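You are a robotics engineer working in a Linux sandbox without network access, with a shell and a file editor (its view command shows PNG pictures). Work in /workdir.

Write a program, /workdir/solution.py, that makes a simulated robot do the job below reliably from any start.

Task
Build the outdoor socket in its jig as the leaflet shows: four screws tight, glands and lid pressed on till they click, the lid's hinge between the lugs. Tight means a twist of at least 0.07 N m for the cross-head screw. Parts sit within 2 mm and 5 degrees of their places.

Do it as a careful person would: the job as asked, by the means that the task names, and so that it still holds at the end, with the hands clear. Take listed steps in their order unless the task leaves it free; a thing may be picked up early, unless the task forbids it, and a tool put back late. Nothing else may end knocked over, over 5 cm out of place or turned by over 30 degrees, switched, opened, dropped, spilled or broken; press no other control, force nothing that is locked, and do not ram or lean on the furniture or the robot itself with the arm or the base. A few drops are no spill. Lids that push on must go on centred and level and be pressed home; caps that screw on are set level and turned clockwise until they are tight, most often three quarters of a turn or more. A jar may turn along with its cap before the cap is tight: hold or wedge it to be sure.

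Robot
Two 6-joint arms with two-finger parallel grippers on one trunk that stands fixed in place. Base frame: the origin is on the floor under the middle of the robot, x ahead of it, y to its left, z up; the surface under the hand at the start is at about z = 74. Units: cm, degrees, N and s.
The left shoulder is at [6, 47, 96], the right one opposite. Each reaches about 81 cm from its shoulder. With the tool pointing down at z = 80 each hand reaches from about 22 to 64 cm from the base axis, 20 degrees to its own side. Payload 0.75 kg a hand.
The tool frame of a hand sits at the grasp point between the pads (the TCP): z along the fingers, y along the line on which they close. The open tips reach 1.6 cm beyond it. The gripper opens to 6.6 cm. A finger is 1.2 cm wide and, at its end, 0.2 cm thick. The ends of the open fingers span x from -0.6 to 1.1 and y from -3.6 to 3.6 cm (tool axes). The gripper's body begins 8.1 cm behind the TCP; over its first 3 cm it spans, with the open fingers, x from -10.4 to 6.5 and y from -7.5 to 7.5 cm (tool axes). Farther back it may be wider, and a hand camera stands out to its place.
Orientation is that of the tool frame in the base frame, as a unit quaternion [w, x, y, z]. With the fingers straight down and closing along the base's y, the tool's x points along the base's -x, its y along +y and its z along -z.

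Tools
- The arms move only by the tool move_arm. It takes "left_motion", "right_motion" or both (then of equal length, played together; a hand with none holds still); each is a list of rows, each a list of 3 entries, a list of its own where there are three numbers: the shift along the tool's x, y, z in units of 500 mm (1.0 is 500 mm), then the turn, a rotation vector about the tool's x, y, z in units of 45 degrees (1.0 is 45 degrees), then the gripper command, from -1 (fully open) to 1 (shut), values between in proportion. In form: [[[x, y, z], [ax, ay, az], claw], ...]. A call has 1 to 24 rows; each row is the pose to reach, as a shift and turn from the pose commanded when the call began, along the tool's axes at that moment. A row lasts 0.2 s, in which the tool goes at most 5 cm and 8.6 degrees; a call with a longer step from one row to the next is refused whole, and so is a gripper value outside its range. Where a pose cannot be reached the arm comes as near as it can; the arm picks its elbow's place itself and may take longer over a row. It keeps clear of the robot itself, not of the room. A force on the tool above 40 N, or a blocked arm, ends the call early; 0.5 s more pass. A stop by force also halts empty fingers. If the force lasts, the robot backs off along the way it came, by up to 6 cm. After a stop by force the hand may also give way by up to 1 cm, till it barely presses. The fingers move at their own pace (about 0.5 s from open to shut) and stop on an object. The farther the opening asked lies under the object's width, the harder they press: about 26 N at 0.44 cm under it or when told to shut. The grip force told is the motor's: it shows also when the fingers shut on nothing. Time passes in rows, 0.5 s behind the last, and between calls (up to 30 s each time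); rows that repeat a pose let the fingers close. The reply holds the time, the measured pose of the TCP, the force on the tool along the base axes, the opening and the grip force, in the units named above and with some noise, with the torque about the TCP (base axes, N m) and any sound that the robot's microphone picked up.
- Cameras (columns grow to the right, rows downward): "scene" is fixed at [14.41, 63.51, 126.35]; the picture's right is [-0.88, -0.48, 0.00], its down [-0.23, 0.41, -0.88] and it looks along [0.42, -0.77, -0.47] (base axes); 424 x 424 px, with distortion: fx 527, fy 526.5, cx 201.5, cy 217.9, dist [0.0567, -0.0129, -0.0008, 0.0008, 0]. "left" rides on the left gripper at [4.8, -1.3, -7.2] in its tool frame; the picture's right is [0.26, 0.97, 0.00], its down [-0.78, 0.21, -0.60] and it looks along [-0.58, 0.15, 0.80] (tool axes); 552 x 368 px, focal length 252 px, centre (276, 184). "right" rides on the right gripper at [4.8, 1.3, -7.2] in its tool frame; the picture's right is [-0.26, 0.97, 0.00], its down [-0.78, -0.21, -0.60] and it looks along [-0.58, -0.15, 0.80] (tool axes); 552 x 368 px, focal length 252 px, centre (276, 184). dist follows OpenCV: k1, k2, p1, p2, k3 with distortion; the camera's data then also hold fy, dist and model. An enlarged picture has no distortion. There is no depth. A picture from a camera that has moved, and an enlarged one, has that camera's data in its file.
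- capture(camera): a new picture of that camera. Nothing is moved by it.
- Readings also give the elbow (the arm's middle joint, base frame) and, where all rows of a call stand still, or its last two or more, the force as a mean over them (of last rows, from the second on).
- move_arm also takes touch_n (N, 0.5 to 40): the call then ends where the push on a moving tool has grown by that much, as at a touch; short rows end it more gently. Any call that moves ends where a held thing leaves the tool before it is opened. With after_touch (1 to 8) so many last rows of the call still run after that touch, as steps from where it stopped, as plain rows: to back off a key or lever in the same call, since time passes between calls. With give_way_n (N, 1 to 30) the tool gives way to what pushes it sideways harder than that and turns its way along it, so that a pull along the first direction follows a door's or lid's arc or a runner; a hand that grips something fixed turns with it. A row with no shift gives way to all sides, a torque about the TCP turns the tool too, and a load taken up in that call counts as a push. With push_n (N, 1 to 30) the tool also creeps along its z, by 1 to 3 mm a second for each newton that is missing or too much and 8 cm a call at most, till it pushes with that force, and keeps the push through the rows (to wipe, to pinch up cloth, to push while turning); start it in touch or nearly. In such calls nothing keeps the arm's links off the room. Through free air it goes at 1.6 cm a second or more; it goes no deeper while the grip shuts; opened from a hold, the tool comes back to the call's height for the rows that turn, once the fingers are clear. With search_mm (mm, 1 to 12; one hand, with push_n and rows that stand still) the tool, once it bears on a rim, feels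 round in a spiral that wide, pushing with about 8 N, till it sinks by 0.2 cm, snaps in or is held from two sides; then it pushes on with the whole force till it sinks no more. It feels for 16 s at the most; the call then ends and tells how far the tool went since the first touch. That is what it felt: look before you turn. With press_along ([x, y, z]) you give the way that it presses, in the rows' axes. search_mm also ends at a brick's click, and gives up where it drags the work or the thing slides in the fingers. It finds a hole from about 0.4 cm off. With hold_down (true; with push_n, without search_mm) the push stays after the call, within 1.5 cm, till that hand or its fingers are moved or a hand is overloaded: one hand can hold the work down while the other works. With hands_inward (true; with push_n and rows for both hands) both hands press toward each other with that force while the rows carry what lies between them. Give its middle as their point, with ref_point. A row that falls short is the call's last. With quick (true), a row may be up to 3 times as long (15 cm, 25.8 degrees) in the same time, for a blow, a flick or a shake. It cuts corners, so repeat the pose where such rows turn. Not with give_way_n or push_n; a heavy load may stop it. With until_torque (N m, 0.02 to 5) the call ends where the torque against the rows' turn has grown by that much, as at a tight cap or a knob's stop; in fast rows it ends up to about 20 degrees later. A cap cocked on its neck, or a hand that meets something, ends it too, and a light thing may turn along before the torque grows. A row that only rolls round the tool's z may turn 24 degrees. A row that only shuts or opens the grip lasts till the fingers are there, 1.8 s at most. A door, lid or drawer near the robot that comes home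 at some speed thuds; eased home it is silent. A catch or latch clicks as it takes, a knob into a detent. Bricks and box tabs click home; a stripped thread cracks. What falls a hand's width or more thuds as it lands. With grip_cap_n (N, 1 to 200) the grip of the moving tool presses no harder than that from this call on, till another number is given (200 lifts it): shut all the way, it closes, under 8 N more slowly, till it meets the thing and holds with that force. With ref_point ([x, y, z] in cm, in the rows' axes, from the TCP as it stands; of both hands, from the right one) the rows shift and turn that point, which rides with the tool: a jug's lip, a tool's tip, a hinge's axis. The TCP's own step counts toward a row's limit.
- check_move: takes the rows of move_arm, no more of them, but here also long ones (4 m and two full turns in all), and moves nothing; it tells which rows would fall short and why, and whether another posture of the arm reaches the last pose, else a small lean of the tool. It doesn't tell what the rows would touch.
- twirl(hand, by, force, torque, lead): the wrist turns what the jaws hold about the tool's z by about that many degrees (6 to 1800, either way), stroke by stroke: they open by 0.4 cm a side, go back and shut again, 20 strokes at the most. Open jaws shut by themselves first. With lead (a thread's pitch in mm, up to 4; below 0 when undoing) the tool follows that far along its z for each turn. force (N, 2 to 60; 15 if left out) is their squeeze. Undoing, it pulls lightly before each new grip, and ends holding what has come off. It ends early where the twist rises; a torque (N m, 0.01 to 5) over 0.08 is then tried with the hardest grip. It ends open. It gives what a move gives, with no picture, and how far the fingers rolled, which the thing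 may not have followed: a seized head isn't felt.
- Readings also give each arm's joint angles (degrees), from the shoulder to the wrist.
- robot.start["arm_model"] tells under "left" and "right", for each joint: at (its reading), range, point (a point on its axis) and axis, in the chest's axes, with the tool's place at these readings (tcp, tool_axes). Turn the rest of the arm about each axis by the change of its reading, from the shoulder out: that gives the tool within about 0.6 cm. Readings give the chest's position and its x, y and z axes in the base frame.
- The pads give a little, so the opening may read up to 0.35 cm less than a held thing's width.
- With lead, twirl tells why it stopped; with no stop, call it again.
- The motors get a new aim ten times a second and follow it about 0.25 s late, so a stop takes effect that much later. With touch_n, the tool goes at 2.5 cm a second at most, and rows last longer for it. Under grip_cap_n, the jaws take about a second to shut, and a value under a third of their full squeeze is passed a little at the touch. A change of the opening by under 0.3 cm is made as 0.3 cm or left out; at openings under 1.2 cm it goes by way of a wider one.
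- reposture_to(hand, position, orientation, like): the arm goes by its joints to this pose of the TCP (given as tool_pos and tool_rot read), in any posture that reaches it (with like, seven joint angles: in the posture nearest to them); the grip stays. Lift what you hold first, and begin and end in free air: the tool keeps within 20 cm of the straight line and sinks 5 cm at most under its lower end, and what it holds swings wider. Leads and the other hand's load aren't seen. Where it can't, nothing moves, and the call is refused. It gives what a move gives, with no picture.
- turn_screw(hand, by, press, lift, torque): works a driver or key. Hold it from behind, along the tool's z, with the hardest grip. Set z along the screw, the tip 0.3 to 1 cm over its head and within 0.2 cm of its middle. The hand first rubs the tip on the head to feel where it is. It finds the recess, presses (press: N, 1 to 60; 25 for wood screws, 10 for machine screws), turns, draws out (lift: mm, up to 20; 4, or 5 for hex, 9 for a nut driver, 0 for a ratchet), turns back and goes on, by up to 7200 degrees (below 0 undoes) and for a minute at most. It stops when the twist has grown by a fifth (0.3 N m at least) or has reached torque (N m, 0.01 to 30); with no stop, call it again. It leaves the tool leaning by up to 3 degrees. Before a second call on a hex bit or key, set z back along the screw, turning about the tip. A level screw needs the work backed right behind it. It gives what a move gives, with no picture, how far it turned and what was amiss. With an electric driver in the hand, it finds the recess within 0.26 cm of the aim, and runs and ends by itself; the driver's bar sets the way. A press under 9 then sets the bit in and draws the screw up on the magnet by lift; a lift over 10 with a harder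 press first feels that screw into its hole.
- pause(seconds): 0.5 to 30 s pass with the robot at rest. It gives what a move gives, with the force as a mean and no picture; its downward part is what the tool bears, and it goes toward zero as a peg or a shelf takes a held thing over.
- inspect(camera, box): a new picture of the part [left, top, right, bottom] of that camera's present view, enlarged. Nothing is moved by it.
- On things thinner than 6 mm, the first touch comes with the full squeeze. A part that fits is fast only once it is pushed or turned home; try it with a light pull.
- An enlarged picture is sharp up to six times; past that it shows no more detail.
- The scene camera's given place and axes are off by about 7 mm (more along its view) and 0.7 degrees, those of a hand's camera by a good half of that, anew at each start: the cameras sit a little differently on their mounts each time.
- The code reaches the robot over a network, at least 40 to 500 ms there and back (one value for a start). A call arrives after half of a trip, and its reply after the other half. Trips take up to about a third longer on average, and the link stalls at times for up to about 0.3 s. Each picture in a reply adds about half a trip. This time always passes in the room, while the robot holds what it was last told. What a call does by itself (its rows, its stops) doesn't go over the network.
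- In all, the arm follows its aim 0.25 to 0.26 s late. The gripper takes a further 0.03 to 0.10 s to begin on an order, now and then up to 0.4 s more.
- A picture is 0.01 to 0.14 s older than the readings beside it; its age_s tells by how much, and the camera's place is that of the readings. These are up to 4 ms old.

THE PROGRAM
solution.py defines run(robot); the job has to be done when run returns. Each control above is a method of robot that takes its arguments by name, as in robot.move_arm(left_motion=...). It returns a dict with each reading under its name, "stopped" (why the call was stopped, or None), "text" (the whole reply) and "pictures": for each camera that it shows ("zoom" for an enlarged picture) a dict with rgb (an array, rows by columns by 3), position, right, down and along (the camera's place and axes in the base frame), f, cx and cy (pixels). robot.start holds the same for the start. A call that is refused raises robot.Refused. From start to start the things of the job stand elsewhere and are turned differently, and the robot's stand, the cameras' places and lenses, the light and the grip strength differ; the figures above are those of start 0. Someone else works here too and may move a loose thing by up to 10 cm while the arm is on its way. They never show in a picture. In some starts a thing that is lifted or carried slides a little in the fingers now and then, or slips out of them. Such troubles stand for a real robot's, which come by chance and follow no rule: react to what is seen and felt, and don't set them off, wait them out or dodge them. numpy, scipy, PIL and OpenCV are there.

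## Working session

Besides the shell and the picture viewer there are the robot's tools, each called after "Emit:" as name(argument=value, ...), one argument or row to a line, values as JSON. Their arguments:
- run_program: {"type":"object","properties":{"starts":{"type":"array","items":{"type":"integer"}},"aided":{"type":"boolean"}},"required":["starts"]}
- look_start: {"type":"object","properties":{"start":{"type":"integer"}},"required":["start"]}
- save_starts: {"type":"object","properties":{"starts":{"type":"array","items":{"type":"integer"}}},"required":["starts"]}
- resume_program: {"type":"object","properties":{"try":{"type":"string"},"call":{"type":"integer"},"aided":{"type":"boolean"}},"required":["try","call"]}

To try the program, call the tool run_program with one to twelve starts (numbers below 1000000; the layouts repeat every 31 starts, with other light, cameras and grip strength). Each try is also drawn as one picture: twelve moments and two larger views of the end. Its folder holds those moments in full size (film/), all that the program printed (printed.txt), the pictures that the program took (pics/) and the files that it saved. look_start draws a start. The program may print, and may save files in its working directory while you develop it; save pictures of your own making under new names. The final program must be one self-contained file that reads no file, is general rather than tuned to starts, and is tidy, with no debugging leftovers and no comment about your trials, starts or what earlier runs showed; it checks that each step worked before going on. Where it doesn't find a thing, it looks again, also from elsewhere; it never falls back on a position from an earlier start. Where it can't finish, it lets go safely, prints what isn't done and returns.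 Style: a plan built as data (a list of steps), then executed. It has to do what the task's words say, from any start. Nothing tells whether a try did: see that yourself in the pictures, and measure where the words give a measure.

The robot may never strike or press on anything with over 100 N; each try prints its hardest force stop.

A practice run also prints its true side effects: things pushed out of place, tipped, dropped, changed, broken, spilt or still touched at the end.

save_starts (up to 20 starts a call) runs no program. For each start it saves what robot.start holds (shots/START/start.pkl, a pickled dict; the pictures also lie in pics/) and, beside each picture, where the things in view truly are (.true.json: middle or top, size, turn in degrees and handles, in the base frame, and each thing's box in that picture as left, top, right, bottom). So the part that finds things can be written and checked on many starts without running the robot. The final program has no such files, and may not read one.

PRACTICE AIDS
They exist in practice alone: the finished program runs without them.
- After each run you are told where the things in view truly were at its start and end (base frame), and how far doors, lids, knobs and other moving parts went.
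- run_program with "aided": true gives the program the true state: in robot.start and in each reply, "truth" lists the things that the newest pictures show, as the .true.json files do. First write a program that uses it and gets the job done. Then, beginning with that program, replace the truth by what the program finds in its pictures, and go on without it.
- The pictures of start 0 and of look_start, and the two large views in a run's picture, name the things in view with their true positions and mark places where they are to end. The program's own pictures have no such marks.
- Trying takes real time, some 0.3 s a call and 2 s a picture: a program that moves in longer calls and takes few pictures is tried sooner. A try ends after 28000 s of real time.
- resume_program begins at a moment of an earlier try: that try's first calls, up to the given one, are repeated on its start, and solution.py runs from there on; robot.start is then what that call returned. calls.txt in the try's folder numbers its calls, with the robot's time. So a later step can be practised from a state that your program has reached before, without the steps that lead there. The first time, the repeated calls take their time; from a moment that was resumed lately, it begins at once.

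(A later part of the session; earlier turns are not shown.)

Emit:
run_program(
  starts=[136,137,138,139,140,141,142,143,144,145,146,147],
  aided=true,
)

```text
start 136: the program ran to its end; ended at 4395 s after 2542 calls; force stops 0; side effects: none; picture: runs/063_start136/film.png
truly, at the start (base frame, cm): large socket box middle [38.4, -6.4, 76.5], turned -95.0 degrees; terminal strip middle [57.0, 5.2, 74.7], turned -121.0 degrees; large gasket middle [36.1, 21.7, 75.4], turned -87.0 degrees; large socket insert middle [38.8, 9.2, 76.2], turned -34.0 degrees; large cable gland middle [50.4, -20.4, 75.5], turned 85.0 degrees; large cable gland middle [49.7, -27.6, 75.5], turned 85.0 degrees; cross-head screw middle [46.4, -18.2, 75.2], turned 85.0 degrees; large socket lid middle [48.8, 25.8, 74.6], turned -80.0 degrees; gasket rest middle [36.1, 21.7, 74.6], turned -87.0 degrees; electric cross screwdriver middle [60.2, -22.3, 89.9], turned -96.0 degrees; way bar (green end pushed in: it drives in; red: o middle [59.8, -22.3, 84.8], slid to 0.5 (shut -0.5, open 0.5); screw stand middle [48.1, -23.9, 74.6], turned -95.0 degrees; cross screwdriver middle [59.4, -30.6, 84.1], turned -96.0 degrees; spring clip middle [45.4, 43.4, 77.7], turned -90.0 degrees; tool block middle [59.9, -26.6, 77.5], turned -96.0 degrees; terminal cover middle [55.9, 39.5, 75.0], turned -90.0 degrees
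truly, at the end (base frame, cm): large socket box middle [50.4, -5.0, 77.9], turned -90.0 degrees; terminal strip middle [50.4, -5.0, 76.4], turned 179.0 degrees; large gasket middle [50.4, -5.0, 80.5], turned 180.0 degrees; large socket insert middle [50.6, -5.0, 79.9], turned -90.0 degrees; large cable gland middle [50.4, -1.7, 77.3], turned 180.0 degrees; large cable gland middle [50.4, -8.2, 77.3], turned 0.0 degrees; cross-head screw middle [52.7, -2.7, 80.8], turned 105.0 degrees; cross-head screw middle [52.7, -7.3, 80.8], turned -90.0 degrees; cross-head screw middle [48.1, -2.7, 80.8], turned -180.0 degrees; cross-head screw middle [48.1, -7.3, 80.8], turned 134.0 degrees; large socket lid middle [50.4, -5.0, 81.6], turned -90.0 degrees; gasket rest middle [36.1, 21.8, 74.6], turned -87.0 degrees; spring clip middle [45.4, 43.4, 77.7], turned -90.0 degrees; electric cross screwdriver middle [60.1, -22.5, 89.9], turned -95.0 degrees; cross screwdriver middle [59.4, -30.6, 84.1], turned -96.0 degrees; spring clip middle [45.4, 47.8, 77.7], turned -90.0 degrees
truly, parts that move: way bar (green end pushed in: it drives in; red: o slides from -5 (shut) to 5 (open) mm: 5 at the start, 5 to 5 on the way, 5 at the end; electric cross screwdriver shaft turns from 0 (shut) to 360 (open) degrees: -0 at the start, -3.3 to -0 on the way, -2 at the end
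TROUBLE in 7 press in the left gland : could not get hold of the left gland
TROUBLE in 7 press in the left gland : could not get hold of the left gland
TROUBLE in 7 press in the left gland : could not get hold of the left gland
TROUBLE in 8 lay the gasket on the box : the gasket slipped out of the fingers
TROUBLE in 8 lay the gasket on the box : the gasket slipped out of the fingers
ALL DONE; drops 5

start 137: the program ran to its end; ended at 2724 s after 1525 calls; force stops 0; side effects: os rack power is still touched; picture: runs/063_start137/film.png
truly, at the start (base frame, cm): large socket box middle [50.4, 9.2, 76.5], turned -70.0 degrees; terminal strip middle [34.0, 29.6, 74.7], turned -116.0 degrees; large gasket middle [39.8, 19.0, 75.4], turned -82.0 degrees; large socket insert middle [38.8, 6.7, 76.2], turned 143.0 degrees; large cable gland middle [47.0, -19.9, 75.5], turned 86.0 degrees; large cable gland middle [46.5, -27.0, 75.5], turned 86.0 degrees; cross-head screw middle [42.9, -17.8, 75.2], turned 86.0 degrees; large socket lid middle [62.4, 15.6, 74.6], turned 136.0 degrees; gasket rest middle [39.8, 19.0, 74.6], turned -82.0 degrees; electric cross screwdriver middle [61.2, -19.1, 89.9], turned -90.0 degrees; screw stand middle [44.7, -23.4, 74.6], turned -94.0 degrees; spring clip middle [45.4, 43.4, 77.7], turned -90.0 degrees; way bar (green end pushed in: it drives in; red: o middle [60.7, -19.1, 84.8], slid to 0.5 (shut -0.5, open 0.5); cross screwdriver middle [61.3, -27.4, 84.1], turned -90.0 degrees
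truly, at the end (base frame, cm): large socket box middle [50.4, -5.1, 77.9], turned 90.0 degrees; terminal strip middle [50.4, -5.1, 76.4], turned 180.0 degrees; large gasket middle [50.3, -5.1, 80.5], turned 0.0 degrees; large socket insert middle [50.2, -5.1, 79.9], turned 132.0 degrees; large cable gland middle [50.4, -1.8, 77.3], turned 0.0 degrees; cross-head screw middle [50.2, -8.3, 80.4], turned 6.0 degrees; cross-head screw middle [55.6, -5.7, 75.7], turned 40.0 degrees; large socket lid middle [62.4, 15.6, 74.6], turned 136.0 degrees; electric cross screwdriver middle [57.0, -5.8, 94.0], turned -93.0 degrees; way bar (green end pushed in: it drives in; red: o middle [56.4, -5.8, 88.9], slid to 0.5 (shut -0.5, open 0.5); electric cross screwdriver shaft middle [56.8, -5.9, 83.6], turned to 0.4 degrees (shut 0.0, open 360.0); gasket rest middle [38.5, 19.0, 74.6], turned -74.0 degrees; cross screwdriver middle [61.3, -27.4, 84.1], turned -91.0 degrees; tool block middle [61.4, -23.3, 77.5], turned -91.0 degrees; outdoor socket leaflet middle [79.7, 7.2, 87.3], turned -90.0 degrees; screw stand middle [44.7, -23.2, 74.6], turned -94.0 degrees
truly, parts that move: way bar (green end pushed in: it drives in; red: o slides from -5 (shut) to 5 (open) mm: 5 at the start, 5 to 5 on the way, 5 at the end; electric cross screwdriver shaft turns from 0 (shut) to 360 (open) degrees: -0 at the start, -0.2 to 1 on the way, 0.4 at the end
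TROUBLE in 9 set the insert on the gasket : the insert cannot be lined up
TROUBLE in 9 set the insert on the gasket : the right arm does not reach where it should
TROUBLE in 9 set the insert on the gasket : the insert cannot be lined up
TROUBLE in 9 set the insert on the gasket : the insert slipped out of the fingers
TROUBLE in 11 stand screw 2 in its hole : the screw 2 does not sit right
TROUBLE in 11 stand screw 2 in its hole : there is no room to move the screw 2 to
TROUBLE in 11 stand screw 2 in its hole : could not get hold of the screw 2
TROUBLE in 11 stand screw 2 in its hole : the right arm fell short of a pose
TROUBLE in 11 stand screw 2 in its hole : the left arm fell short of a pose
TROUBLE in 11 stand screw 2 in its hole : the left arm fell short of a pose
TROUBLE: gave up; drops 4

start 138: the program ran to its end; ended at 1760 s after 1185 calls; force stops 0; side effects: none; picture: runs/063_start138/film.png
truly, at the start (base frame, cm): large socket box middle [37.6, 3.3, 76.5], turned 36.0 degrees; terminal strip middle [58.9, 5.9, 74.7], turned -68.0 degrees; large gasket middle [46.7, 27.1, 75.4], turned -81.0 degrees; large socket insert middle [39.5, 16.9, 76.2], turned 11.0 degrees; large cable gland middle [41.5, -18.2, 75.5], turned 64.0 degrees; large cable gland middle [38.3, -24.6, 75.5], turned 64.0 degrees; large socket lid middle [56.8, 17.2, 74.6], turned -67.0 degrees; gasket rest middle [46.7, 27.1, 74.6], turned -81.0 degrees; screw stand middle [38.0, -20.6, 74.6], turned -116.0 degrees; electric cross screwdriver middle [62.0, -20.3, 89.9], turned -89.0 degrees; spring clip middle [45.4, 43.4, 77.7], turned -90.0 degrees; way bar (green end pushed in: it drives in; red: o middle [61.5, -20.3, 84.8], slid to 0.5 (shut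 -0.5, open 0.5); cross screwdriver middle [62.3, -28.6, 84.1], turned -89.0 degrees; terminal cover middle [55.9, 39.5, 75.0], turned -90.0 degrees; spring clip middle [45.4, 47.8, 77.7], turned -90.0 degrees; electric cross screwdriver shaft middle [62.1, -20.2, 79.5], turned to -0.0 degrees (shut 0.0, open 360.0)
truly, at the end (base frame, cm): large socket box middle [50.4, -5.0, 77.9], turned 90.0 degrees; terminal strip middle [50.4, -5.1, 76.4], turned 180.0 degrees; large gasket middle [50.4, -5.0, 80.5], turned 90.0 degrees; large socket insert middle [50.5, -5.0, 79.9], turned -90.0 degrees; large cable gland middle [50.4, -1.8, 77.3], turned 180.0 degrees; cross-head screw middle [37.4, -22.3, 76.3], turned 63.0 degrees; cross-head screw middle [33.9, -24.5, 75.2], turned 66.0 degrees; large socket lid middle [56.8, 17.2, 74.6], turned -67.0 degrees; screw stand middle [38.1, -20.6, 74.6], turned -114.0 degrees; spring clip middle [45.4, 43.4, 77.7], turned -90.0 degrees; gasket rest middle [46.7, 27.1, 74.6], turned -81.0 degrees; spring clip middle [45.4, 47.8, 77.7], turned -90.0 degrees; electric cross screwdriver middle [62.3, -20.0, 89.9], turned -77.0 degrees; cross screwdriver middle [62.3, -28.6, 84.1], turned -89.0 degrees; pillar thumb nut middle [45.4, 52.2, 76.7], turned 90.0 degrees; way bar (green end pushed in: it drives in; red: o middle [61.7, -20.2, 84.9], slid to 0.5 (shut -0.5, open 0.5)
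truly, parts that move: way bar (green end pushed in: it drives in; red: o slides from -5 (shut) to 5 (open) mm: 5 at the start, 5 to 5 on the way, 5 at the end; electric cross screwdriver shaft turns from 0 (shut) to 360 (open) degrees: -0 at the start, -392 to 3.2 on the way, -392 at the end
TROUBLE in 8 lay the gasket on the box : the gasket slipped out of the fingers
TROUBLE in 11 stand screw 2 in its hole : screw 2 does not go into its hole
TROUBLE in 12 stand screw 3 in its hole : there is no room to move the screw 3 to
TROUBLE in 12 stand screw 3 in its hole : the screw 3 does not show
TROUBLE in 12 stand screw 3 in its hole : the screw 3 does not show
TROUBLE in 12 stand screw 3 in its hole : the screw 3 does not show
TROUBLE in 12 stand screw 3 in its hole : the driver is not where it was
TROUBLE in 12 stand screw 3 in its hole : the right arm does not reach where it should
TROUBLE: gave up; drops 4

start 139: the program ran to its end; ended at 2041 s after 1075 calls; force stops 0; side effects: none; picture: runs/063_start139/film.png
truly, at the start (base frame, cm): large socket box middle [34.5, 2.6, 76.5], turned 46.0 degrees; terminal strip middle [56.9, 0.4, 74.7], turned 47.0 degrees; large gasket middle [44.5, 13.0, 75.4], turned -90.0 degrees; large socket insert middle [64.0, 25.2, 76.2], turned 179.0 degrees; large cable gland middle [41.9, -30.4, 75.5], turned 57.0 degrees; large cable gland middle [37.9, -36.5, 75.5], turned 57.0 degrees; cross-head screw middle [37.4, -29.6, 75.2], turned 57.0 degrees; cross-head screw middle [35.4, -32.6, 75.2], turned 57.0 degrees; cross-head screw middle [33.4, -35.7, 75.2], turned 57.0 degrees; large socket lid middle [55.0, 16.0, 74.6], turned 122.0 degrees; gasket rest middle [44.5, 13.0, 74.6], turned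 -90.0 degrees; electric cross screwdriver middle [58.1, -29.1, 89.9], turned -89.0 degrees; screw stand middle [38.2, -32.4, 74.6], turned -123.0 degrees; way bar (green end pushed in: it drives in; red: o middle [57.6, -29.1, 84.8], slid to 0.5 (shut -0.5, open 0.5); cross screwdriver middle [58.4, -37.5, 84.1], turned -89.0 degrees; spring clip middle [45.4, 37.8, 77.7], turned -90.0 degrees
truly, at the end (base frame, cm): large socket box middle [50.4, -15.0, 77.9], turned -90.0 degrees; terminal strip middle [50.5, -15.0, 76.4], turned 180.0 degrees; large gasket middle [50.4, -15.0, 80.5], turned -90.0 degrees; large socket insert middle [50.5, -14.9, 79.9], turned -90.0 degrees; large cable gland middle [50.5, -11.7, 77.3], turned 180.0 degrees; large cable gland middle [50.4, -18.2, 77.3], turned 180.0 degrees; cross-head screw middle [39.2, -26.5, 75.2], turned 57.0 degrees; cross-head screw middle [37.2, -29.6, 75.2], turned 57.0 degrees; cross-head screw middle [35.2, -32.6, 75.2], turned 57.0 degrees; cross-head screw middle [33.3, -35.6, 75.2], turned 57.0 degrees; large socket lid middle [55.0, 16.0, 74.6], turned 122.0 degrees; screw stand middle [38.0, -32.3, 74.6], turned -123.0 degrees; spring clip middle [45.4, 33.4, 77.7], turned -90.0 degrees; electric cross screwdriver middle [58.0, -29.2, 89.9], turned -97.0 degrees; spring clip middle [45.4, 37.8, 77.7], turned -90.0 degrees; pillar thumb nut middle [45.4, 42.2, 76.7], turned 90.0 degrees
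truly, parts that move: way bar (green end pushed in: it drives in; red: o slides from -5 (shut) to 5 (open) mm: 5 at the start, 5 to 5 on the way, 5 at the end; electric cross screwdriver shaft turns from 0 (shut) to 360 (open) degrees: -0 at the start, -169.2 to 0.2 on the way, -169.2 at the end
TROUBLE in 4 lay the terminal strip into the box : the terminal strip slipped out of the fingers
TROUBLE in 7 press in the left gland : the left arm fell short of a pose
TROUBLE in 9 set the insert on the gasket : could not find the insert
TROUBLE in 9 set the insert on the gasket : could not find the insert
TROUBLE in 9 set the insert on the gasket : could not find the insert
TROUBLE in 9 set the insert on the gasket : could not find the insert
TROUBLE in 9 set the insert on the gasket : could not find the insert
TROUBLE in 9 set the insert on the gasket : could not find the insert
TROUBLE: gave up; drops 5

start 140: the program ran to its end; ended at 2732 s after 1515 calls; force stops 0; side effects: none; picture: runs/063_start140/film.png
truly, at the start (base frame, cm): large socket box middle [30.8, 3.9, 76.5], turned 41.0 degrees; terminal strip middle [50.5, 17.3, 74.7], turned -91.0 degrees; large gasket middle [38.2, 30.4, 75.4], turned -73.0 degrees; large socket insert middle [59.6, -10.0, 76.2], turned 35.0 degrees; large cable gland middle [43.3, -19.3, 75.5], turned 69.0 degrees; large cable gland middle [40.7, -26.1, 75.5], turned 69.0 degrees; cross-head screw middle [40.0, -16.2, 75.2], turned 69.0 degrees; cross-head screw middle [38.7, -19.5, 75.2], turned 69.0 degrees; cross-head screw middle [37.4, -22.9, 75.2], turned 69.0 degrees; cross-head screw middle [36.2, -26.3, 75.2], turned 69.0 degrees; large socket lid middle [55.9, 9.6, 74.6], turned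 80.0 degrees; electric cross screwdriver middle [58.7, -22.6, 89.9], turned -78.0 degrees; screw stand middle [40.1, -22.1, 74.6], turned -111.0 degrees; way bar (green end pushed in: it drives in; red: o middle [58.2, -22.7, 84.8], slid to 0.5 (shut -0.5, open 0.5); cross screwdriver middle [60.6, -30.8, 84.1], turned -78.0 degrees; gasket rest middle [38.2, 30.4, 74.6], turned -73.0 degrees
truly, at the end (base frame, cm): large socket box middle [50.4, -5.0, 77.9], turned 90.0 degrees; terminal strip middle [50.4, -5.0, 76.4], turned 0.0 degrees; large gasket middle [50.4, -5.0, 80.5], turned 180.0 degrees; large socket insert middle [50.5, -5.0, 79.9], turned -90.0 degrees; large cable gland middle [50.4, -1.8, 77.3], turned 180.0 degrees; large cable gland middle [50.4, -8.3, 77.3], turned 180.0 degrees; cross-head screw middle [52.7, -2.8, 80.8], turned 89.0 degrees; cross-head screw middle [52.7, -7.3, 80.8], turned 37.0 degrees; cross-head screw middle [48.1, -2.7, 80.8], turned -60.0 degrees; cross-head screw middle [48.1, -7.3, 80.8], turned -46.0 degrees; large socket lid middle [50.4, -5.0, 81.6], turned -90.0 degrees; gasket rest middle [38.1, 30.5, 74.6], turned -72.0 degrees; screw stand middle [39.9, -22.0, 74.6], turned -111.0 degrees; electric cross screwdriver middle [58.7, -22.6, 89.9], turned -78.0 degrees; spring clip middle [45.4, 43.4, 77.7], turned -90.0 degrees; spring clip middle [45.4, 47.8, 77.7], turned -90.0 degrees
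truly, parts that move: way bar (green end pushed in: it drives in; red: o slides from -5 (shut) to 5 (open) mm: 5 at the start, 5 to 5 on the way, 5 at the end; electric cross screwdriver shaft turns from 0 (shut) to 360 (open) degrees: -0 at the start, -0 to -0 on the way, -0 at the end
TROUBLE in 3 set the box into the jig : could not get hold of the box
TROUBLE in 3 set the box into the jig : could not get hold of the box
TROUBLE in 8 lay the gasket on the box : the gasket slipped out of the fingers
ALL DONE; drops 5

start 141: the program ran to its end; ended at 8639 s after 6863 calls; force stops 0; side effects: none; picture: runs/063_start141/film.png
truly, at the start (base frame, cm): large socket box middle [37.1, 7.0, 76.5], turned 173.0 degrees; terminal strip middle [36.0, -5.3, 74.7], turned -89.0 degrees; large gasket middle [38.4, 21.4, 75.4], turned -92.0 degrees; large socket insert middle [25.8, 16.9, 76.2], turned 119.0 degrees; large cable gland middle [42.0, -23.5, 75.5], turned 86.0 degrees; large cable gland middle [41.6, -30.7, 75.5], turned 86.0 degrees; cross-head screw middle [38.0, -21.4, 75.2], turned 86.0 degrees; cross-head screw middle [37.7, -25.0, 75.2], turned 86.0 degrees; cross-head screw middle [37.5, -28.6, 75.2], turned 86.0 degrees; cross-head screw middle [37.3, -32.2, 75.2], turned 86.0 degrees; large socket lid middle [52.9, 19.7, 74.6], turned 172.0 degrees; screw stand middle [39.8, -27.1, 74.6], turned -94.0 degrees; electric cross screwdriver middle [63.1, -25.4, 89.9], turned -110.0 degrees; cross screwdriver middle [60.3, -33.3, 84.1], turned -110.0 degrees; way bar (green end pushed in: it drives in; red: o middle [62.6, -25.2, 84.8], slid to 0.5 (shut -0.5, open 0.5); gasket rest middle [38.4, 21.4, 74.6], turned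 -92.0 degrees
truly, at the end (base frame, cm): large socket box middle [50.4, -5.0, 77.9], turned 90.0 degrees; terminal strip middle [51.1, -3.6, 77.9], turned 90.0 degrees; large gasket middle [38.4, 21.4, 75.4], turned -92.0 degrees; large socket insert middle [25.8, 16.9, 76.2], turned 119.0 degrees; large cable gland middle [42.0, -23.5, 75.5], turned 86.0 degrees; large cable gland middle [41.6, -30.7, 75.5], turned 86.0 degrees; cross-head screw middle [38.0, -21.4, 75.2], turned 86.0 degrees; cross-head screw middle [37.7, -25.0, 75.2], turned 86.0 degrees; cross-head screw middle [37.5, -28.6, 75.2], turned 86.0 degrees; cross-head screw middle [37.3, -32.2, 75.2], turned 86.0 degrees; large socket lid middle [52.9, 19.7, 74.6], turned 172.0 degrees; screw stand middle [39.8, -27.1, 74.6], turned -94.0 degrees; gasket rest middle [38.4, 21.4, 74.6], turned -92.0 degrees; spring clip middle [45.4, 43.4, 77.7], turned -90.0 degrees; spring clip middle [45.4, 47.8, 77.7], turned -90.0 degrees; cross screwdriver middle [60.3, -33.3, 84.1], turned -110.0 degrees
truly, parts that move: way bar (green end pushed in: it drives in; red: o slides from -5 (shut) to 5 (open) mm: 5 at the start, 5 to 5 on the way, 5 at the end; electric cross screwdriver shaft turns from 0 (shut) to 360 (open) degrees: -0 at the start, -0 to 2.1 on the way, 2.1 at the end
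TROUBLE in 4 lay the terminal strip into the box : could not get hold of the terminal strip
TROUBLE in 4 lay the terminal strip into the box : could not get hold of the terminal strip
TROUBLE in 4 lay the terminal strip into the box : could not get hold of the terminal strip
TROUBLE in 4 lay the terminal strip into the box : could not find the terminal strip
TROUBLE in 4 lay the terminal strip into the box : could not get hold of the terminal strip
TROUBLE in 4 lay the terminal strip into the box : there is no room to move the terminal strip to
TROUBLE: gave up; drops 2

start 142: the program ran to its end; ended at 1857 s after 883 calls; force stops 0; side effects: none; picture: runs/063_start142/film.png
truly, at the start (base frame, cm): large socket box middle [41.2, 9.0, 76.5], turned 131.0 degrees; terminal strip middle [38.4, -3.5, 74.7], turned 76.0 degrees; large gasket middle [44.5, 32.6, 75.4], turned -95.0 degrees; large socket insert middle [36.5, -11.1, 76.2], turned 169.0 degrees; large cable gland middle [45.9, -25.0, 75.5], turned 96.0 degrees; large cable gland middle [46.6, -32.2, 75.5], turned 96.0 degrees; cross-head screw middle [41.6, -23.6, 75.2], turned 96.0 degrees; cross-head screw middle [41.9, -27.2, 75.2], turned 96.0 degrees; cross-head screw middle [42.3, -30.8, 75.2], turned 96.0 degrees; cross-head screw middle [42.7, -34.4, 75.2], turned 96.0 degrees; large socket lid middle [46.6, 22.0, 74.6], turned 105.0 degrees; electric cross screwdriver middle [60.5, -20.8, 89.9], turned -88.0 degrees; way bar (green end pushed in: it drives in; red: o middle [60.0, -20.8, 84.8], slid to 0.5 (shut -0.5, open 0.5); cross screwdriver middle [60.8, -29.1, 84.1], turned -88.0 degrees; screw stand middle [44.3, -28.9, 74.6], turned -84.0 degrees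; electric cross screwdriver shaft middle [60.5, -20.8, 79.5], turned to -0.0 degrees (shut 0.0, open 360.0)
truly, at the end (base frame, cm): large socket box middle [50.5, -5.0, 77.9], turned 90.0 degrees; terminal strip middle [50.4, -5.1, 76.4], turned 0.0 degrees; large gasket middle [44.5, 32.6, 75.4], turned -95.0 degrees; large socket insert middle [36.5, -11.1, 76.2], turned 169.0 degrees; large cable gland middle [30.1, -0.8, 75.2], turned -118.0 degrees; large socket lid middle [46.6, 22.0, 74.6], turned 105.0 degrees; gasket rest middle [44.5, 32.6, 74.6], turned -95.0 degrees; spring clip middle [45.4, 43.4, 77.7], turned -90.0 degrees; screw stand middle [44.4, -28.9, 74.6], turned -85.0 degrees; spring clip middle [45.4, 47.8, 77.7], turned -90.0 degrees; electric cross screwdriver middle [60.7, -20.5, 89.9], turned -73.0 degrees; cross screwdriver middle [60.8, -29.1, 84.1], turned -88.0 degrees; way bar (green end pushed in: it drives in; red: o middle [60.2, -20.7, 84.9], slid to 0.5 (shut -0.5, open 0.5); pillar thumb nut middle [45.4, 52.2, 76.7], turned 90.0 degrees; peg strip middle [45.4, 50.0, 75.1], turned -90.0 degrees; terminal cover middle [55.9, 39.5, 75.0], turned -90.0 degrees
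truly, parts that move: way bar (green end pushed in: it drives in; red: o slides from -5 (shut) to 5 (open) mm: 5 at the start, 5 to 5 on the way, 5 at the end; electric cross screwdriver shaft turns from 0 (shut) to 360 (open) degrees: -0 at the start, -116.8 to 1.9 on the way, -116.8 at the end
TROUBLE in 7 press in the left gland : could not get hold of the left gland
TROUBLE in 7 press in the left gland : the left gland did not click
TROUBLE in 7 press in the left gland : the left gland did not click
TROUBLE in 7 press in the left gland : the left gland did not click
TROUBLE in 7 press in the left gland : the left gland did not click
TROUBLE in 7 press in the left gland : the left gland did not click
TROUBLE: gave up; drops 2

start 143: the program ran to its end; ended at 3029 s after 998 calls; force stops 1, the hardest at 42 N; side effects: none; picture: runs/063_start143/film.png
truly, at the start (base frame, cm): large socket box middle [39.6, 9.2, 76.5], turned 72.0 degrees; terminal strip middle [50.0, 10.8, 74.7], turned -69.0 degrees; large gasket middle [43.9, 32.4, 75.4], turned -105.0 degrees; large socket insert middle [34.0, -5.7, 76.2], turned 160.0 degrees; large cable gland middle [45.4, -20.5, 75.5], turned 60.0 degrees; large cable gland middle [41.9, -26.7, 75.5], turned 60.0 degrees; cross-head screw middle [42.7, -16.8, 75.2], turned 60.0 degrees; cross-head screw middle [40.9, -20.0, 75.2], turned 60.0 degrees; cross-head screw middle [39.1, -23.1, 75.2], turned 60.0 degrees; cross-head screw middle [37.3, -26.2, 75.2], turned 60.0 degrees; large socket lid middle [61.8, 6.3, 74.6], turned -27.0 degrees; electric cross screwdriver middle [60.0, -21.7, 89.9], turned -86.0 degrees; screw stand middle [41.9, -22.7, 74.6], turned -120.0 degrees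; way bar (green end pushed in: it drives in; red: o middle [59.5, -21.7, 84.8], slid to 0.5 (shut -0.5, open 0.5); cross screwdriver middle [60.8, -30.0, 84.1], turned -86.0 degrees; electric cross screwdriver shaft middle [60.1, -21.7, 79.5], turned to -0.0 degrees (shut 0.0, open 360.0)
truly, at the end (base frame, cm): large socket box middle [50.3, -5.0, 77.9], turned 90.0 degrees; terminal strip middle [50.4, -5.1, 76.4], turned 0.0 degrees; large gasket middle [43.9, 32.4, 75.4], turned -105.0 degrees; large socket insert middle [34.0, -5.7, 76.2], turned 160.0 degrees; large cable gland middle [45.4, -20.5, 75.5], turned 60.0 degrees; large cable gland middle [28.1, 12.0, 75.2], turned -113.0 degrees; cross-head screw middle [39.1, -23.1, 75.2], turned 60.0 degrees; cross-head screw middle [37.3, -26.2, 75.2], turned 60.0 degrees; large socket lid middle [61.8, 6.3, 74.6], turned -27.0 degrees; screw stand middle [41.8, -22.7, 74.6], turned -120.0 degrees; gasket rest middle [43.9, 32.4, 74.6], turned -105.0 degrees; spring clip middle [45.4, 43.4, 77.7], turned -90.0 degrees; electric cross screwdriver middle [60.0, -21.7, 89.9], turned -86.0 degrees; spring clip middle [45.4, 47.8, 77.7], turned -90.0 degrees; cross screwdriver middle [60.8, -30.0, 84.1], turned -86.0 degrees; way bar (green end pushed in: it drives in; red: o middle [59.5, -21.7, 84.8], slid to 0.5 (shut -0.5, open 0.5)
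truly, parts that move: way bar (green end pushed in: it drives in; red: o slides from -5 (shut) to 5 (open) mm: 5 at the start, 5 to 5 on the way, 5 at the end; electric cross screwdriver shaft turns from 0 (shut) to 360 (open) degrees: -0 at the start, -0 to -0 on the way, -0 at the end
TROUBLE in 6 press in the right gland : could not get hold of the right gland
TROUBLE in 6 press in the right gland : could not get hold of the right gland
TROUBLE in 6 press in the right gland : could not get hold of the right gland
TROUBLE in 6 press in the right gland : could not get hold of the right gland
TROUBLE in 6 press in the right gland : the right gland does not go in
TROUBLE in 6 press in the right gland : the right arm was stopped on its way: stopped in row 14 (right hand): the force on the tool passed its limit at 42 N (the readings are from after the stop); the commanded pose is now the measured one
TROUBLE: gave up; drops 2

start 144: the program ran to its end; ended at 806 s after 436 calls; force stops 0; side effects: none; picture: runs/063_start144/film.png
truly, at the start (base frame, cm): large socket box middle [45.0, 11.2, 76.5], turned -150.0 degrees; terminal strip middle [51.6, -14.2, 74.7], turned 73.0 degrees; large gasket middle [43.1, 26.4, 75.4], turned -70.0 degrees; large socket insert middle [55.5, 6.8, 76.2], turned 149.0 degrees; large cable gland middle [37.7, -15.6, 75.5], turned 89.0 degrees; large cable gland middle [37.5, -22.8, 75.5], turned 89.0 degrees; cross-head screw middle [33.6, -13.7, 75.2], turned 89.0 degrees; cross-head screw middle [33.5, -17.3, 75.2], turned 89.0 degrees; cross-head screw middle [33.4, -20.9, 75.2], turned 89.0 degrees; cross-head screw middle [33.3, -24.5, 75.2], turned 89.0 degrees; large socket lid middle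 [55.0, 16.7, 74.6], turned 153.0 degrees; screw stand middle [35.6, -19.3, 74.6], turned -91.0 degrees; gasket rest middle [43.1, 26.4, 74.6], turned -70.0 degrees; electric cross screwdriver middle [60.8, -23.6, 89.9], turned -90.0 degrees; way bar (green end pushed in: it drives in; red: o middle [60.4, -23.6, 84.8], slid to 0.5 (shut -0.5, open 0.5); spring clip middle [45.4, 43.4, 77.7], turned -90.0 degrees
truly, at the end (base frame, cm): large socket box middle [30.1, 15.8, 76.5], turned -21.0 degrees; terminal strip middle [51.6, -14.2, 74.7], turned 73.0 degrees; large gasket middle [43.1, 26.4, 75.4], turned -70.0 degrees; large socket insert middle [55.5, 6.8, 76.2], turned 149.0 degrees; large cable gland middle [37.7, -15.6, 75.5], turned 89.0 degrees; large cable gland middle [37.5, -22.8, 75.5], turned 89.0 degrees; cross-head screw middle [33.6, -13.7, 75.2], turned 89.0 degrees; cross-head screw middle [33.5, -17.3, 75.2], turned 89.0 degrees; cross-head screw middle [33.4, -20.9, 75.2], turned 89.0 degrees; cross-head screw middle [33.3, -24.5, 75.2], turned 89.0 degrees; large socket lid middle [55.0, 16.7, 74.6], turned 153.0 degrees; screw stand middle [35.6, -19.3, 74.6], turned -91.0 degrees; gasket rest middle [43.1, 26.4, 74.6], turned -70.0 degrees; spring clip middle [45.4, 43.4, 77.7], turned -90.0 degrees; electric cross screwdriver middle [61.1, -23.5, 89.9], turned -93.0 degrees; spring clip middle [45.4, 47.8, 77.7], turned -90.0 degrees
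truly, parts that move: way bar (green end pushed in: it drives in; red: o slides from -5 (shut) to 5 (open) mm: 5 at the start, 5 to 5 on the way, 5 at the end; electric cross screwdriver shaft turns from 0 (shut) to 360 (open) degrees: -0 at the start, -347.3 to 2.2 on the way, -344.4 at the end
TROUBLE in 3 set the box into the jig : the box does not show
TROUBLE in 3 set the box into the jig : the box does not show
TROUBLE in 3 set the box into the jig : the box does not show
TROUBLE in 3 set the box into the jig : the box does not show
TROUBLE in 3 set the box into the jig : the box does not show
TROUBLE in 3 set the box into the jig : the box does not show
TROUBLE: gave up; drops 1

start 145: the program ran to its end; ended at 2693 s after 1664 calls; force stops 0; side effects: os gland0 on the floor; picture: runs/063_start145/film.png
truly, at the start (base frame, cm): large socket box middle [31.8, -1.4, 76.5], turned 115.0 degrees; terminal strip middle [32.6, 13.7, 74.7], turned 153.0 degrees; large gasket middle [46.1, 27.3, 75.4], turned -121.0 degrees; large socket insert middle [48.7, 7.6, 76.2], turned -157.0 degrees; large cable gland middle [35.5, -18.9, 75.5], turned 114.0 degrees; large cable gland middle [38.4, -25.5, 75.5], turned 114.0 degrees; large socket lid middle [49.8, 16.6, 74.6], turned 2.0 degrees; electric cross screwdriver middle [58.4, -20.4, 89.9], turned -87.0 degrees; cross screwdriver middle [58.9, -28.7, 84.1], turned -87.0 degrees; way bar (green end pushed in: it drives in; red: o middle [57.9, -20.4, 84.8], slid to 0.5 (shut -0.5, open 0.5); gasket rest middle [46.1, 27.3, 74.6], turned -121.0 degrees; electric cross screwdriver shaft middle [58.5, -20.4, 79.5], turned to -0.0 degrees (shut 0.0, open 360.0); screw stand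 middle [35.2, -23.1, 74.6], turned -66.0 degrees; tool block middle [58.7, -24.6, 77.5], turned -87.0 degrees; spring clip middle [45.4, 43.4, 77.7], turned -90.0 degrees; terminal cover middle [55.9, 39.5, 75.0], turned -90.0 degrees
truly, at the end (base frame, cm): large socket box middle [50.5, -5.0, 77.9], turned -90.0 degrees; terminal strip middle [50.5, -5.0, 76.4], turned -1.0 degrees; large gasket middle [46.1, 27.3, 75.4], turned -121.0 degrees; large socket insert middle [48.7, 7.6, 76.2], turned -157.0 degrees; large cable gland middle [50.5, -8.2, 77.3], turned 0.0 degrees; cross-head screw middle [30.8, -18.9, 75.2], turned 114.0 degrees; cross-head screw middle [32.3, -22.2, 75.2], turned 114.0 degrees; cross-head screw middle [33.7, -25.5, 75.2], turned 114.0 degrees; cross-head screw middle [35.2, -28.8, 75.2], turned 114.0 degrees; large socket lid middle [49.8, 16.6, 74.6], turned 2.0 degrees; screw stand middle [35.1, -23.1, 74.6], turned -66.0 degrees; electric cross screwdriver middle [58.5, -20.2, 89.9], turned -86.0 degrees; spring clip middle [45.4, 43.4, 77.7], turned -90.0 degrees; gasket rest middle [46.1, 27.3, 74.6], turned -121.0 degrees; cross screwdriver middle [58.9, -28.7, 84.1], turned -87.0 degrees; spring clip middle [45.4, 47.8, 77.7], turned -90.0 degrees
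truly, parts that move: way bar (green end pushed in: it drives in; red: o slides from -5 (shut) to 5 (open) mm: 5 at the start, 5 to 5 on the way, 5 at the end; electric cross screwdriver shaft turns from 0 (shut) to 360 (open) degrees: -0 at the start, -1.2 to 0.1 on the way, 0 at the end
TROUBLE in 7 press in the left gland : could not find the left gland
TROUBLE in 7 press in the left gland : there is no room to move the left gland to
TROUBLE in 7 press in the left gland : could not find the left gland
TROUBLE in 7 press in the left gland : could not find the left gland
TROUBLE in 7 press in the left gland : could not find the left gland
TROUBLE in 7 press in the left gland : could not find the left gland
TROUBLE: gave up; drops 2

start 146: the program ran to its end; ended at 2647 s after 1628 calls; force stops 0; side effects: none; picture: runs/063_start146/film.png
truly, at the start (base frame, cm): large socket box middle [34.4, 4.2, 76.5], turned 102.0 degrees; terminal strip middle [56.1, 9.0, 74.7], turned -132.0 degrees; large gasket middle [53.9, 28.0, 75.4], turned -68.0 degrees; large socket insert middle [30.8, 19.7, 76.2], turned -6.0 degrees; large cable gland middle [48.4, -23.5, 75.5], turned 96.0 degrees; large cable gland middle [49.1, -30.7, 75.5], turned 96.0 degrees; cross-head screw middle [44.0, -22.1, 75.2], turned 96.0 degrees; cross-head screw middle [44.4, -25.7, 75.2], turned 96.0 degrees; cross-head screw middle [44.8, -29.3, 75.2], turned 96.0 degrees; cross-head screw middle [45.1, -32.9, 75.2], turned 96.0 degrees; large socket lid middle [47.2, 10.1, 74.6], turned 146.0 degrees; electric cross screwdriver middle [60.4, -20.2, 89.9], turned -99.0 degrees; cross screwdriver middle [59.1, -28.4, 84.1], turned -99.0 degrees; way bar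 (green end pushed in: it drives in; red: o middle [59.9, -20.1, 84.8], slid to 0.5 (shut -0.5, open 0.5); screw stand middle [46.8, -27.4, 74.6], turned -84.0 degrees; tool block middle [59.8, -24.4, 77.5], turned -99.0 degrees
truly, at the end (base frame, cm): large socket box middle [50.4, -5.0, 77.9], turned 90.0 degrees; terminal strip middle [50.3, -5.1, 76.4], turned 0.0 degrees; large gasket middle [53.9, 28.0, 75.4], turned -68.0 degrees; large socket insert middle [30.8, 19.7, 76.2], turned -6.0 degrees; large cable gland middle [50.3, -8.3, 77.3], turned 0.0 degrees; large socket lid middle [29.4, 2.9, 74.6], turned -1.0 degrees; spring clip middle [45.4, 43.4, 77.7], turned -90.0 degrees; screw stand middle [46.9, -27.3, 74.6], turned -84.0 degrees; cross screwdriver middle [59.2, -28.5, 84.1], turned -99.0 degrees; electric cross screwdriver middle [60.7, -20.2, 89.9], turned -97.0 degrees; spring clip middle [45.4, 47.8, 77.7], turned -90.0 degrees; way bar (green end pushed in: it drives in; red: o middle [60.1, -20.1, 84.9], slid to 0.5 (shut -0.5, open 0.5); pillar thumb nut middle [45.4, 52.2, 76.7], turned 90.0 degrees; gasket rest middle [53.9, 28.0, 74.6], turned -68.0 degrees; peg strip middle [45.4, 50.0, 75.1], turned -90.0 degrees; terminal cover middle [55.9, 39.5, 75.0], turned -90.0 degrees
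truly, parts that move: way bar (green end pushed in: it drives in; red: o slides from -5 (shut) to 5 (open) mm: 5 at the start, 5 to 5 on the way, 5 at the end; electric cross screwdriver shaft turns from 0 (shut) to 360 (open) degrees: -0 at the start, -0.3 to 0.2 on the way, -0.3 at the end
TROUBLE in 7 press in the left gland : the left gland slipped out of the fingers
TROUBLE in 7 press in the left gland : could not find the left gland
TROUBLE in 7 press in the left gland : could not find the left gland
TROUBLE in 7 press in the left gland : could not find the left gland
TROUBLE in 7 press in the left gland : could not find the left gland
TROUBLE in 7 press in the left gland : could not find the left gland
TROUBLE: gave up; drops 3

start 147: the program ran to its end; ended at 2074 s after 1101 calls; force stops 0; side effects: none; picture: runs/063_start147/film.png
truly, at the start (base frame, cm): large socket box middle [38.0, -3.5, 76.5], turned 160.0 degrees; terminal strip middle [58.1, 21.1, 74.7], turned 126.0 degrees; large gasket middle [47.7, 23.5, 75.4], turned -129.0 degrees; large socket insert middle [63.2, 0.2, 76.2], turned -86.0 degrees; large cable gland middle [45.8, -23.0, 75.5], turned 73.0 degrees; large cable gland middle [43.6, -29.9, 75.5], turned 73.0 degrees; large socket lid middle [63.5, 11.0, 74.6], turned 27.0 degrees; gasket rest middle [47.7, 23.5, 74.6], turned -129.0 degrees; electric cross screwdriver middle [58.7, -20.0, 89.9], turned -78.0 degrees; spring clip middle [45.4, 43.4, 77.7], turned -90.0 degrees; screw stand middle [42.8, -26.0, 74.6], turned -107.0 degrees; way bar (green end pushed in: it drives in; red: o middle [58.3, -20.1, 84.8], slid to 0.5 (shut -0.5, open 0.5); terminal cover middle [55.9, 39.5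, 75.0], turned -90.0 degrees; spring clip middle [45.4, 47.8, 77.7], turned -90.0 degrees; cross screwdriver middle [60.5, -28.1, 84.1], turned -78.0 degrees
truly, at the end (base frame, cm): large socket box middle [50.4, -5.0, 77.9], turned 90.0 degrees; terminal strip middle [50.3, -5.0, 76.4], turned 0.0 degrees; large gasket middle [50.4, -5.0, 80.5], turned 90.0 degrees; large socket insert middle [50.5, -5.0, 79.9], turned -90.0 degrees; large cable gland middle [50.4, -1.7, 77.3], turned 0.0 degrees; large cable gland middle [50.4, -8.3, 77.3], turned -180.0 degrees; cross-head screw middle [52.7, -2.7, 80.8], turned 89.0 degrees; cross-head screw middle [52.7, -7.3, 80.8], turned 32.0 degrees; cross-head screw middle [48.1, -2.7, 80.8], turned -53.0 degrees; cross-head screw middle [48.1, -7.3, 80.8], turned -58.0 degrees; large socket lid middle [50.4, -5.0, 81.6], turned -89.0 degrees; screw stand middle [42.4, -25.3, 74.6], turned -108.0 degrees; electric cross screwdriver middle [59.1, -19.8, 89.9], turned -84.0 degrees; spring clip middle [45.4, 43.4, 77.7], turned -90.0 degrees; cross screwdriver middle [60.4, -28.1, 84.1], turned -78.0 degrees; gasket rest middle [47.6, 23.5, 74.6], turned -129.0 degrees
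truly, parts that move: way bar (green end pushed in: it drives in; red: o slides from -5 (shut) to 5 (open) mm: 5 at the start, 5 to 5 on the way, 5 at the end; electric cross screwdriver shaft turns from 0 (shut) to 360 (open) degrees: -0 at the start, -70.5 to -0 on the way, -70.1 at the end
ALL DONE; drops 6
```

```bash
cd /workdir; cat > dev/sh.sh <<'E'
#!/bin/bash
# sh.sh run from_step [to_step]
awk "/^STEP $2 /,/^STEP ${3:-$(($2+1))} /" runs/$1/dev.txt | grep -v 'chi\|jaws\|doubt\|settle\|feel\|MARK\|wriggle\|sees jig' | cut -c1-${W:-210}
E
chmod +x dev/sh.sh; dev/sh.sh 063_start136 7 | head -90
```

```text
STEP 7 press in the left gland
[323] plan ('left gland', (False,), 'right', 30, array([0.07, 0.11, 0.6 ]), 'n', array([32.,  0.]), -60, array([ 0.5 ,  0.  , -0.87]), False)
  [328 p88] r sees stand 0.88 n350 reach 1.3 d [ 0.02  0.02 -0.03] [-0.2 -0.   0.3]
  [329 p89] r sees left gland 0.95 n257 reach 0.7 d [-0.03 -0.04  0.06] [ 0.6 -0.3  0.5]
  [331 p90] r sees left gland 0.94 n299 reach 0.4 d [ 0.01 -0.01 -0.  ] [ 0.3 -0.2 -0.1]
  [333 p91] r sees left gland 0.94 n295 reach 0.4 d [-0.01  0.01  0.01] [ 0.2 -0.  -0. ]
  [339 p92] r sees left gland 0.73 n284 reach 0.3 d [ 0.01  0.   -0.  ] [ 0.4 -0.5 -0.7]
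[339] pick (True, 2.2, array([ 0.01, -0.  ,  0.03,  0.57, -0.4 , -1.06]))
DROP left gland [35.66 -8.   82.01]
trouble in 7 press in the left gland : dropped left gland
  [349 p94] r sees left gland 0.51 n280 reach 1.4 d [ 0.15 -0.18  0.3 ] [-2.1  2.8 -2.1]
  [349 p94] r sees left gland 0.50 n183 reach 1.4 d [-0.04 -0.24  0.12] [-0.8 -5.5 -2.6]
  [349 p94] r sees left gland 0.50 n282 reach 1.4 d [ 0.17 -0.22  0.29] [ 2.5  3.3 -4.6]
  [349 p94] r sees left gland 0.47 n268 reach 1.4 d [ 0.09 -0.22  0.3 ] [2.  5.  2.1]
  [350 p95] r sees left gland 0.15 n240 reach 1.4 d [0.08 0.25 0.24] [-0.2 -0.4  2.2]
  [350 p95] r sees left gland 0.45 n100 reach 1.4 d [ 0.08 -1.16 -0.81] [ 2.4  2.3 -5.3]
  [350 p95] r sees left gland 0.29 n112 reach 1.4 d [-0.18 -1.32 -0.85] [-0.5 -1.5 -0.5]
  [350 p95] r sees left gland 0.34 n105 reach 1.4 d [ 0.  -0.6 -0.6] [-0.   4.  -2.3]
  [350 p95] r sees left gland 0.21 n305 reach 1.4 d [-0.77 -4.03  2.36] [-1.9 -5.3  3.8]
  [350 p95] r sees left gland 1.00 n11 reach 1.4 d [-0.28 -1.42 -0.55] [8.2 1.  1. ]
  [350 p95] r sees left gland 0.32 n227 reach 1.4 d [ 0.22  0.32 -2.27] [-3.2 -3.9 -7. ]
  [351 p96] r sees left gland 0.00 n0 reach 1.4 d [ 0.6  -0.23 -0.49] [-0.2  0.4  4.5]
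  [351 p96] r sees left gland 0.00 n0 reach 1.4 d [ 0.66 -0.43 -0.35] [ 0.1 -0.1 -3.2]
  [351 p96] r sees left gland 0.00 n0 reach 1.4 d [ 0.55 -0.36 -0.43] [ 0.2 -0.2  0.6]
  [351 p96] r sees left gland 0.00 n0 reach 1.4 d [ 0.63 -0.01  0.08] [ 0.1 -0.9 -0.6]
  [351 p96] r sees left gland 0.00 n0 reach 1.4 d [ 0.73 -0.5  -0.4 ] [ 1.2 -0.4  0.2]
  [351 p96] r sees left gland 0.01 n15 reach 1.4 d [ 0.22 -0.33 -0.18] [ 0.   0.1 -0.1]
  [351 p96] r sees left gland 0.00 n0 reach 1.4 d [ 0.46 -0.4  -0.19] [ 2.  -0.6 -0.1]
  [352 p97] r sees left gland 0.00 n0 reach 1.4 d [-0.83 -0.69 -0.76] [-1.6  1.3  0.6]
  [352 p97] r sees left gland 0.00 n0 reach 1.4 d [-0.57 -0.75 -0.75] [-1.7  0.9  0.3]
  [352 p97] r sees left gland 0.00 n19 reach 1.4 d [-0.82 -0.51 -0.76] [ 0.  -0.   0.1]
  [352 p97] r sees left gland 0.00 n0 reach 1.4 d [-0.8  -0.19 -0.33] [-0.6  1.1  0.7]
  [353 p98] r sees left gland 1.00 n40 reach 1.4 d [-1.   0.1 -0.3] [ 0.   0.5 -5.1]
  [353 p98] r sees left gland 0.95 n49 reach 1.4 d [-1.26 -0.27 -0.23] [ 1.6  2.8 -4.1]
  [353 p98] r sees left gland 0.99 n25 reach 1.4 d [-0.95  0.23 -0.4 ] [ 1.   2.3 -1.4]
  [353 p98] r sees left gland 0.99 n42 reach 1.4 d [-0.72  0.56  0.14] [-0.   0.7 -4.9]
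  [362 p101] l sees left gland 0.37 n260 reach 1.4 d [ 0.05 -0.03  0.21] [-4.   3.5 -3.6]
  [362 p101] l sees left gland 0.77 n221 reach 1.4 d [-0.08 -0.08  0.06] [ 5.  -3.1 -0.8]
  [362 p101] l sees left gland 0.37 n190 reach 1.4 d [ 0.01 -0.13  0.11] [-1.2  0.1  2.3]
  [362 p101] l sees left gland 0.48 n237 reach 1.4 d [-0.12 -0.41  0.05] [-6.1  8.3 -5. ]
[362] plan ('left gland', (False,), 'left', 44, array([-0.06, -0.11,  0.84]), 'F', array([50.42, -1.45]), -150, array([ 0.  , -0.72, -0.69]), True)
  [368 p102] l sees left gland 0.30 n257 reach 1.4 d [0.02 0.08 0.19] [-2.5  4.1 -3.6]
[368] pick (False, 2.99, None)
  [373 p104] l sees left gland 0.53 n275 reach 1.4 d [-0.   -0.08  0.12] [-0.4  1.6 -2. ]
  [373 p104] l sees left gland 0.46 n186 reach 1.4 d [-0.21 -0.14  0.14] [-0.9 -3.5 -2.8]
  [373 p104] l sees left gland 0.51 n273 reach 1.4 d [ 0.05 -0.11  0.26] [ 2.   5.3 -4.9]
  [373 p104] l sees left gland 0.51 n265 reach 1.4 d [-0.01 -0.1   0.28] [ 2.4  3.8 -1.9]
  [381 p107] r sees left gland 0.39 n251 reach 1.4 d [-0.06  0.27  0.05] [ 5.9 -0.1 -1.6]
  [381 p107] r sees left gland 0.57 n174 reach 1.4 d [ 0.07  0.36 -0.37] [-1.4  4.9  0.4]
  [381 p107] r sees left gland 0.67 n207 reach 1.4 d [-0.15  0.13  0.24] [15.   6.  -8.6]
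  [381 p107] r sees left gland 0.48 n254 reach 1.4 d [0.28 0.47 0.  ] [ 7.8  1.5 -3.6]
[381] plan ('left gland', (False,), 'left', 44, array([0.04, 0.42, 0.65]), 'n', array([29.  , -8.75]), 180, array([-0.08, -0.53, -0.85]), False)
  [388 p108] l sees left gland 0.24 n193 reach 1.4 d [ 0.25  0.19 -0.15] [-4.8 -3.8 -0.5]
[388] pick (False, 3.49, None)
  [394 p110] r sees left gland 0.52 n294 reach 1.4 d [0.15 0.23 0.33] [-1.3  2.9 -4.3]
  [394 p110] r sees left gland 0.56 n186 reach 1.4 d [-0.04  0.21  0.28] [ 1.4 -8.6  2. ]
  [394 p110] r sees left gland 0.51 n269 reach 1.4 d [0.13 0.29 0.31] [-5.7 -1.8 -3.4]
  [394 p110] r sees left gland 0.39 n263 reach 1.4 d [0.11 0.25 0.16] [-3.3  0.8  0.3]
  [402 p112] l sees left gland 0.44 n245 reach 1.4 d [-0.14 -0.05  0.1 ] [-2.7  1.8  0.3]
  [402 p112] l sees left gland 0.63 n181 reach 1.4 d [-0.04 -0.13 -0.26] [-2.9  8.8 -0.2]
  [402 p112] l sees left gland 0.67 n212 reach 1.4 d [-0.26 -0.03  0.49] [-8.4  7.5 -0.8]
  [402 p112] l sees left gland 0.47 n247 reach 1.4 d [ 0.13 -0.07  0.21] [ 0.  -0.7  1.7]
[402] plan ('left gland', (False,), 'right', 52, array([ 0.05, -0.41,  0.71]), 'n', array([29.13, -3.22]), -150, array([-0.35,  0.43, -0.83]), False)
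  [410 p113] r sees left gland 0.18 n180 reach 1.3 d [ 0.02  1.3  -1.07] [-2.9  5.7  1.5]
[410] pick (False, 3.6, None)
  [416 p115] r sees left gland 0.55 n271 reach 1.4 d [ 0.16 -0.25  0.11] [-0.5 -0.6  0.2]
  [416 p115] r sees left gland 0.48 n177 reach 1.4 d [-0.11 -0.23  0.23] [ 1.4 -6.  -2.4]
  [416 p115] r sees left gland 0.52 n272 reach 1.4 d [ 0.13 -0.19  0.29] [-3.5 -3.3 -2.8]
  [416 p115] r sees left gland 0.51 n254 reach 1.4 d [ 0.16 -0.22  0.27] [-3.3  1.8 -1.4]
  [424 p117] l sees left gland 0.45 n268 reach 1.4 d [ 0.02 -0.08 -0.15] [-2.2 -3.6 -4.1]
  [424 p117] l sees left gland 0.39 n181 reach 1.4 d [-0.12 -0.23 -0.1 ] [0.3 1.8 5.8]
  [424 p117] l sees left gland 0.49 n258 reach 1.4 d [ 0.05 -0.09 -0.07] [-7.2 -0.6 -1.7]
  [424 p117] l sees left gland 0.51 n247 reach 1.4 d [ 0.21 -0.24 -0.12] [-0.8 -3.  -2.6]
  [425 p118] l sees left gland 0.18 n243 reach 1.4 d [ 0.6  -0.64  0.16] [-1.2 -1.   9. ]
  [425 p118] l sees left gland 0.27 n90 reach 1.4 d [-1.08  1.27 -0.07] [-0.1 -0.2 -4.6]
  [425 p118] l sees left gland 0.12 n188 reach 1.4 d [-1.37  0.34 -0.43] [ 0.2  0.  -4.3]
  [425 p118] l sees left gland 0.07 n115 reach 1.4 d [-1.22  0.38 -0.47] [ 0.7 -0.5  5.3]
  [425 p118] l sees left gland 0.28 n187 reach 1.4 d [ 0.5  -0.57  0.46] [-1.7 -0.2  9. ]
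  [425 p118] l sees left gland 0.28 n181 reach 1.4 d [-1.82 -2.57  4.23] [-13.4  -7.9  -6.1]
  [425 p118] l sees left gland 0.22 n213 reach 1.4 d [-0.34 -1.47  1.45] [-5.9 -6.   1.2]
  [426 p119] l sees left gland 0.17 n79 reach 1.4 d [ 0.79 -0.54  0.39] [ 1.6  1.4 -2.9]
  [426 p119] l sees left gland 0.25 n57 reach 1.4 d [ 1.05 -0.08  0.67] [-0.   0.8  2.7]
  [426 p119] l sees left gland 0.17 n73 reach 1.4 d [ 0.73 -0.73  0.29] [-0.3  0.1 -6. ]
  [426 p119] l sees left gland 0.10 n122 reach 1.4 d [ 0.66 -0.79  0.39] [-0.1  0.1  8.6]
  [426 p119] l sees left gland 0.32 n53 reach 1.4 d [ 1.21 -0.24  0.49] [ 0. -0.  6.]
  [426 p119] l sees left gland 0.00 n0 reach 1.4 d [ 0.91 -0.89  0.96] [-0.8 -1.2  3.2]
  [426 p119] l sees left gland 0.37 n19 reach 1.4 d [ 1.12 -0.21  0.63] [-6.4  3.8 -6.8]
  [434 p122] r sees left gland 0.51 n267 reach 1.4 d [ 0.03 -0.16  0.37] [2.2 0.2 9.2]
  [434 p122] r sees left gland 0.49 n154 reach 1.4 d [-0.09 -0.23  0.08] [ 0.5 -0.6  3.2]
  [434 p122] r sees left gland 0.54 n224 reach 1.4 d [ 0.11 -0.22  0.34] [6.2 5.4 2.3]
```

```bash
cd /workdir; export OMP_NUM_THREADS=1 OPENBLAS_NUM_THREADS=1; cat dev/vv.py; python3 dev/vv.py 3 1 063_136:94r 063_136:101r 063_136:102r 063_136:107r 063_136:108r 063_136:112r
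```

```text
# usage: vv.py ncol scale RUN:p[r] ...
import sys; sys.path.insert(0,'/workdir/dev')
from lib import *
ims=[]; k=float(sys.argv[2])
for a in sys.argv[3:]:
    run,q=a.split(':'); run=run.replace('_','_start') if 'start' not in run else run
    L=log(run); p=int(q.rstrip('r')); pic=zoom(run,p); im=pic.rgb.copy()
    if not q.endswith('r') and p in L:
        o=ob(run,p); O=Outline(pic,look_of(L[p]),o[1],o[2],4.0)
        if len(O.P):
            u,n,off,w=O.search(pic,o[1],3); g=(w*np.exp(-.5*(off/1.2)**2)).max(1)
            for c,v,sg in zip(u,g,O.signed):
                x,y=np.round(c).astype(int); im[max(y,0):y+2,max(x,0):x+2]=((0,255,0) if sg else (0,255,255)) if v>.3 else ((255,0,0) if sg else (255,0,255))
    if k!=1: im=cv2.resize(im,None,fx=k,fy=k,interpolation=cv2.INTER_AREA if k<1 else cv2.INTER_CUBIC)
    cv2.putText(im,a,(2,12),0,.45,(255,255,0),1); ims.append(im)
save('/tmp/a.png',mont(ims,int(sys.argv[1])))
```

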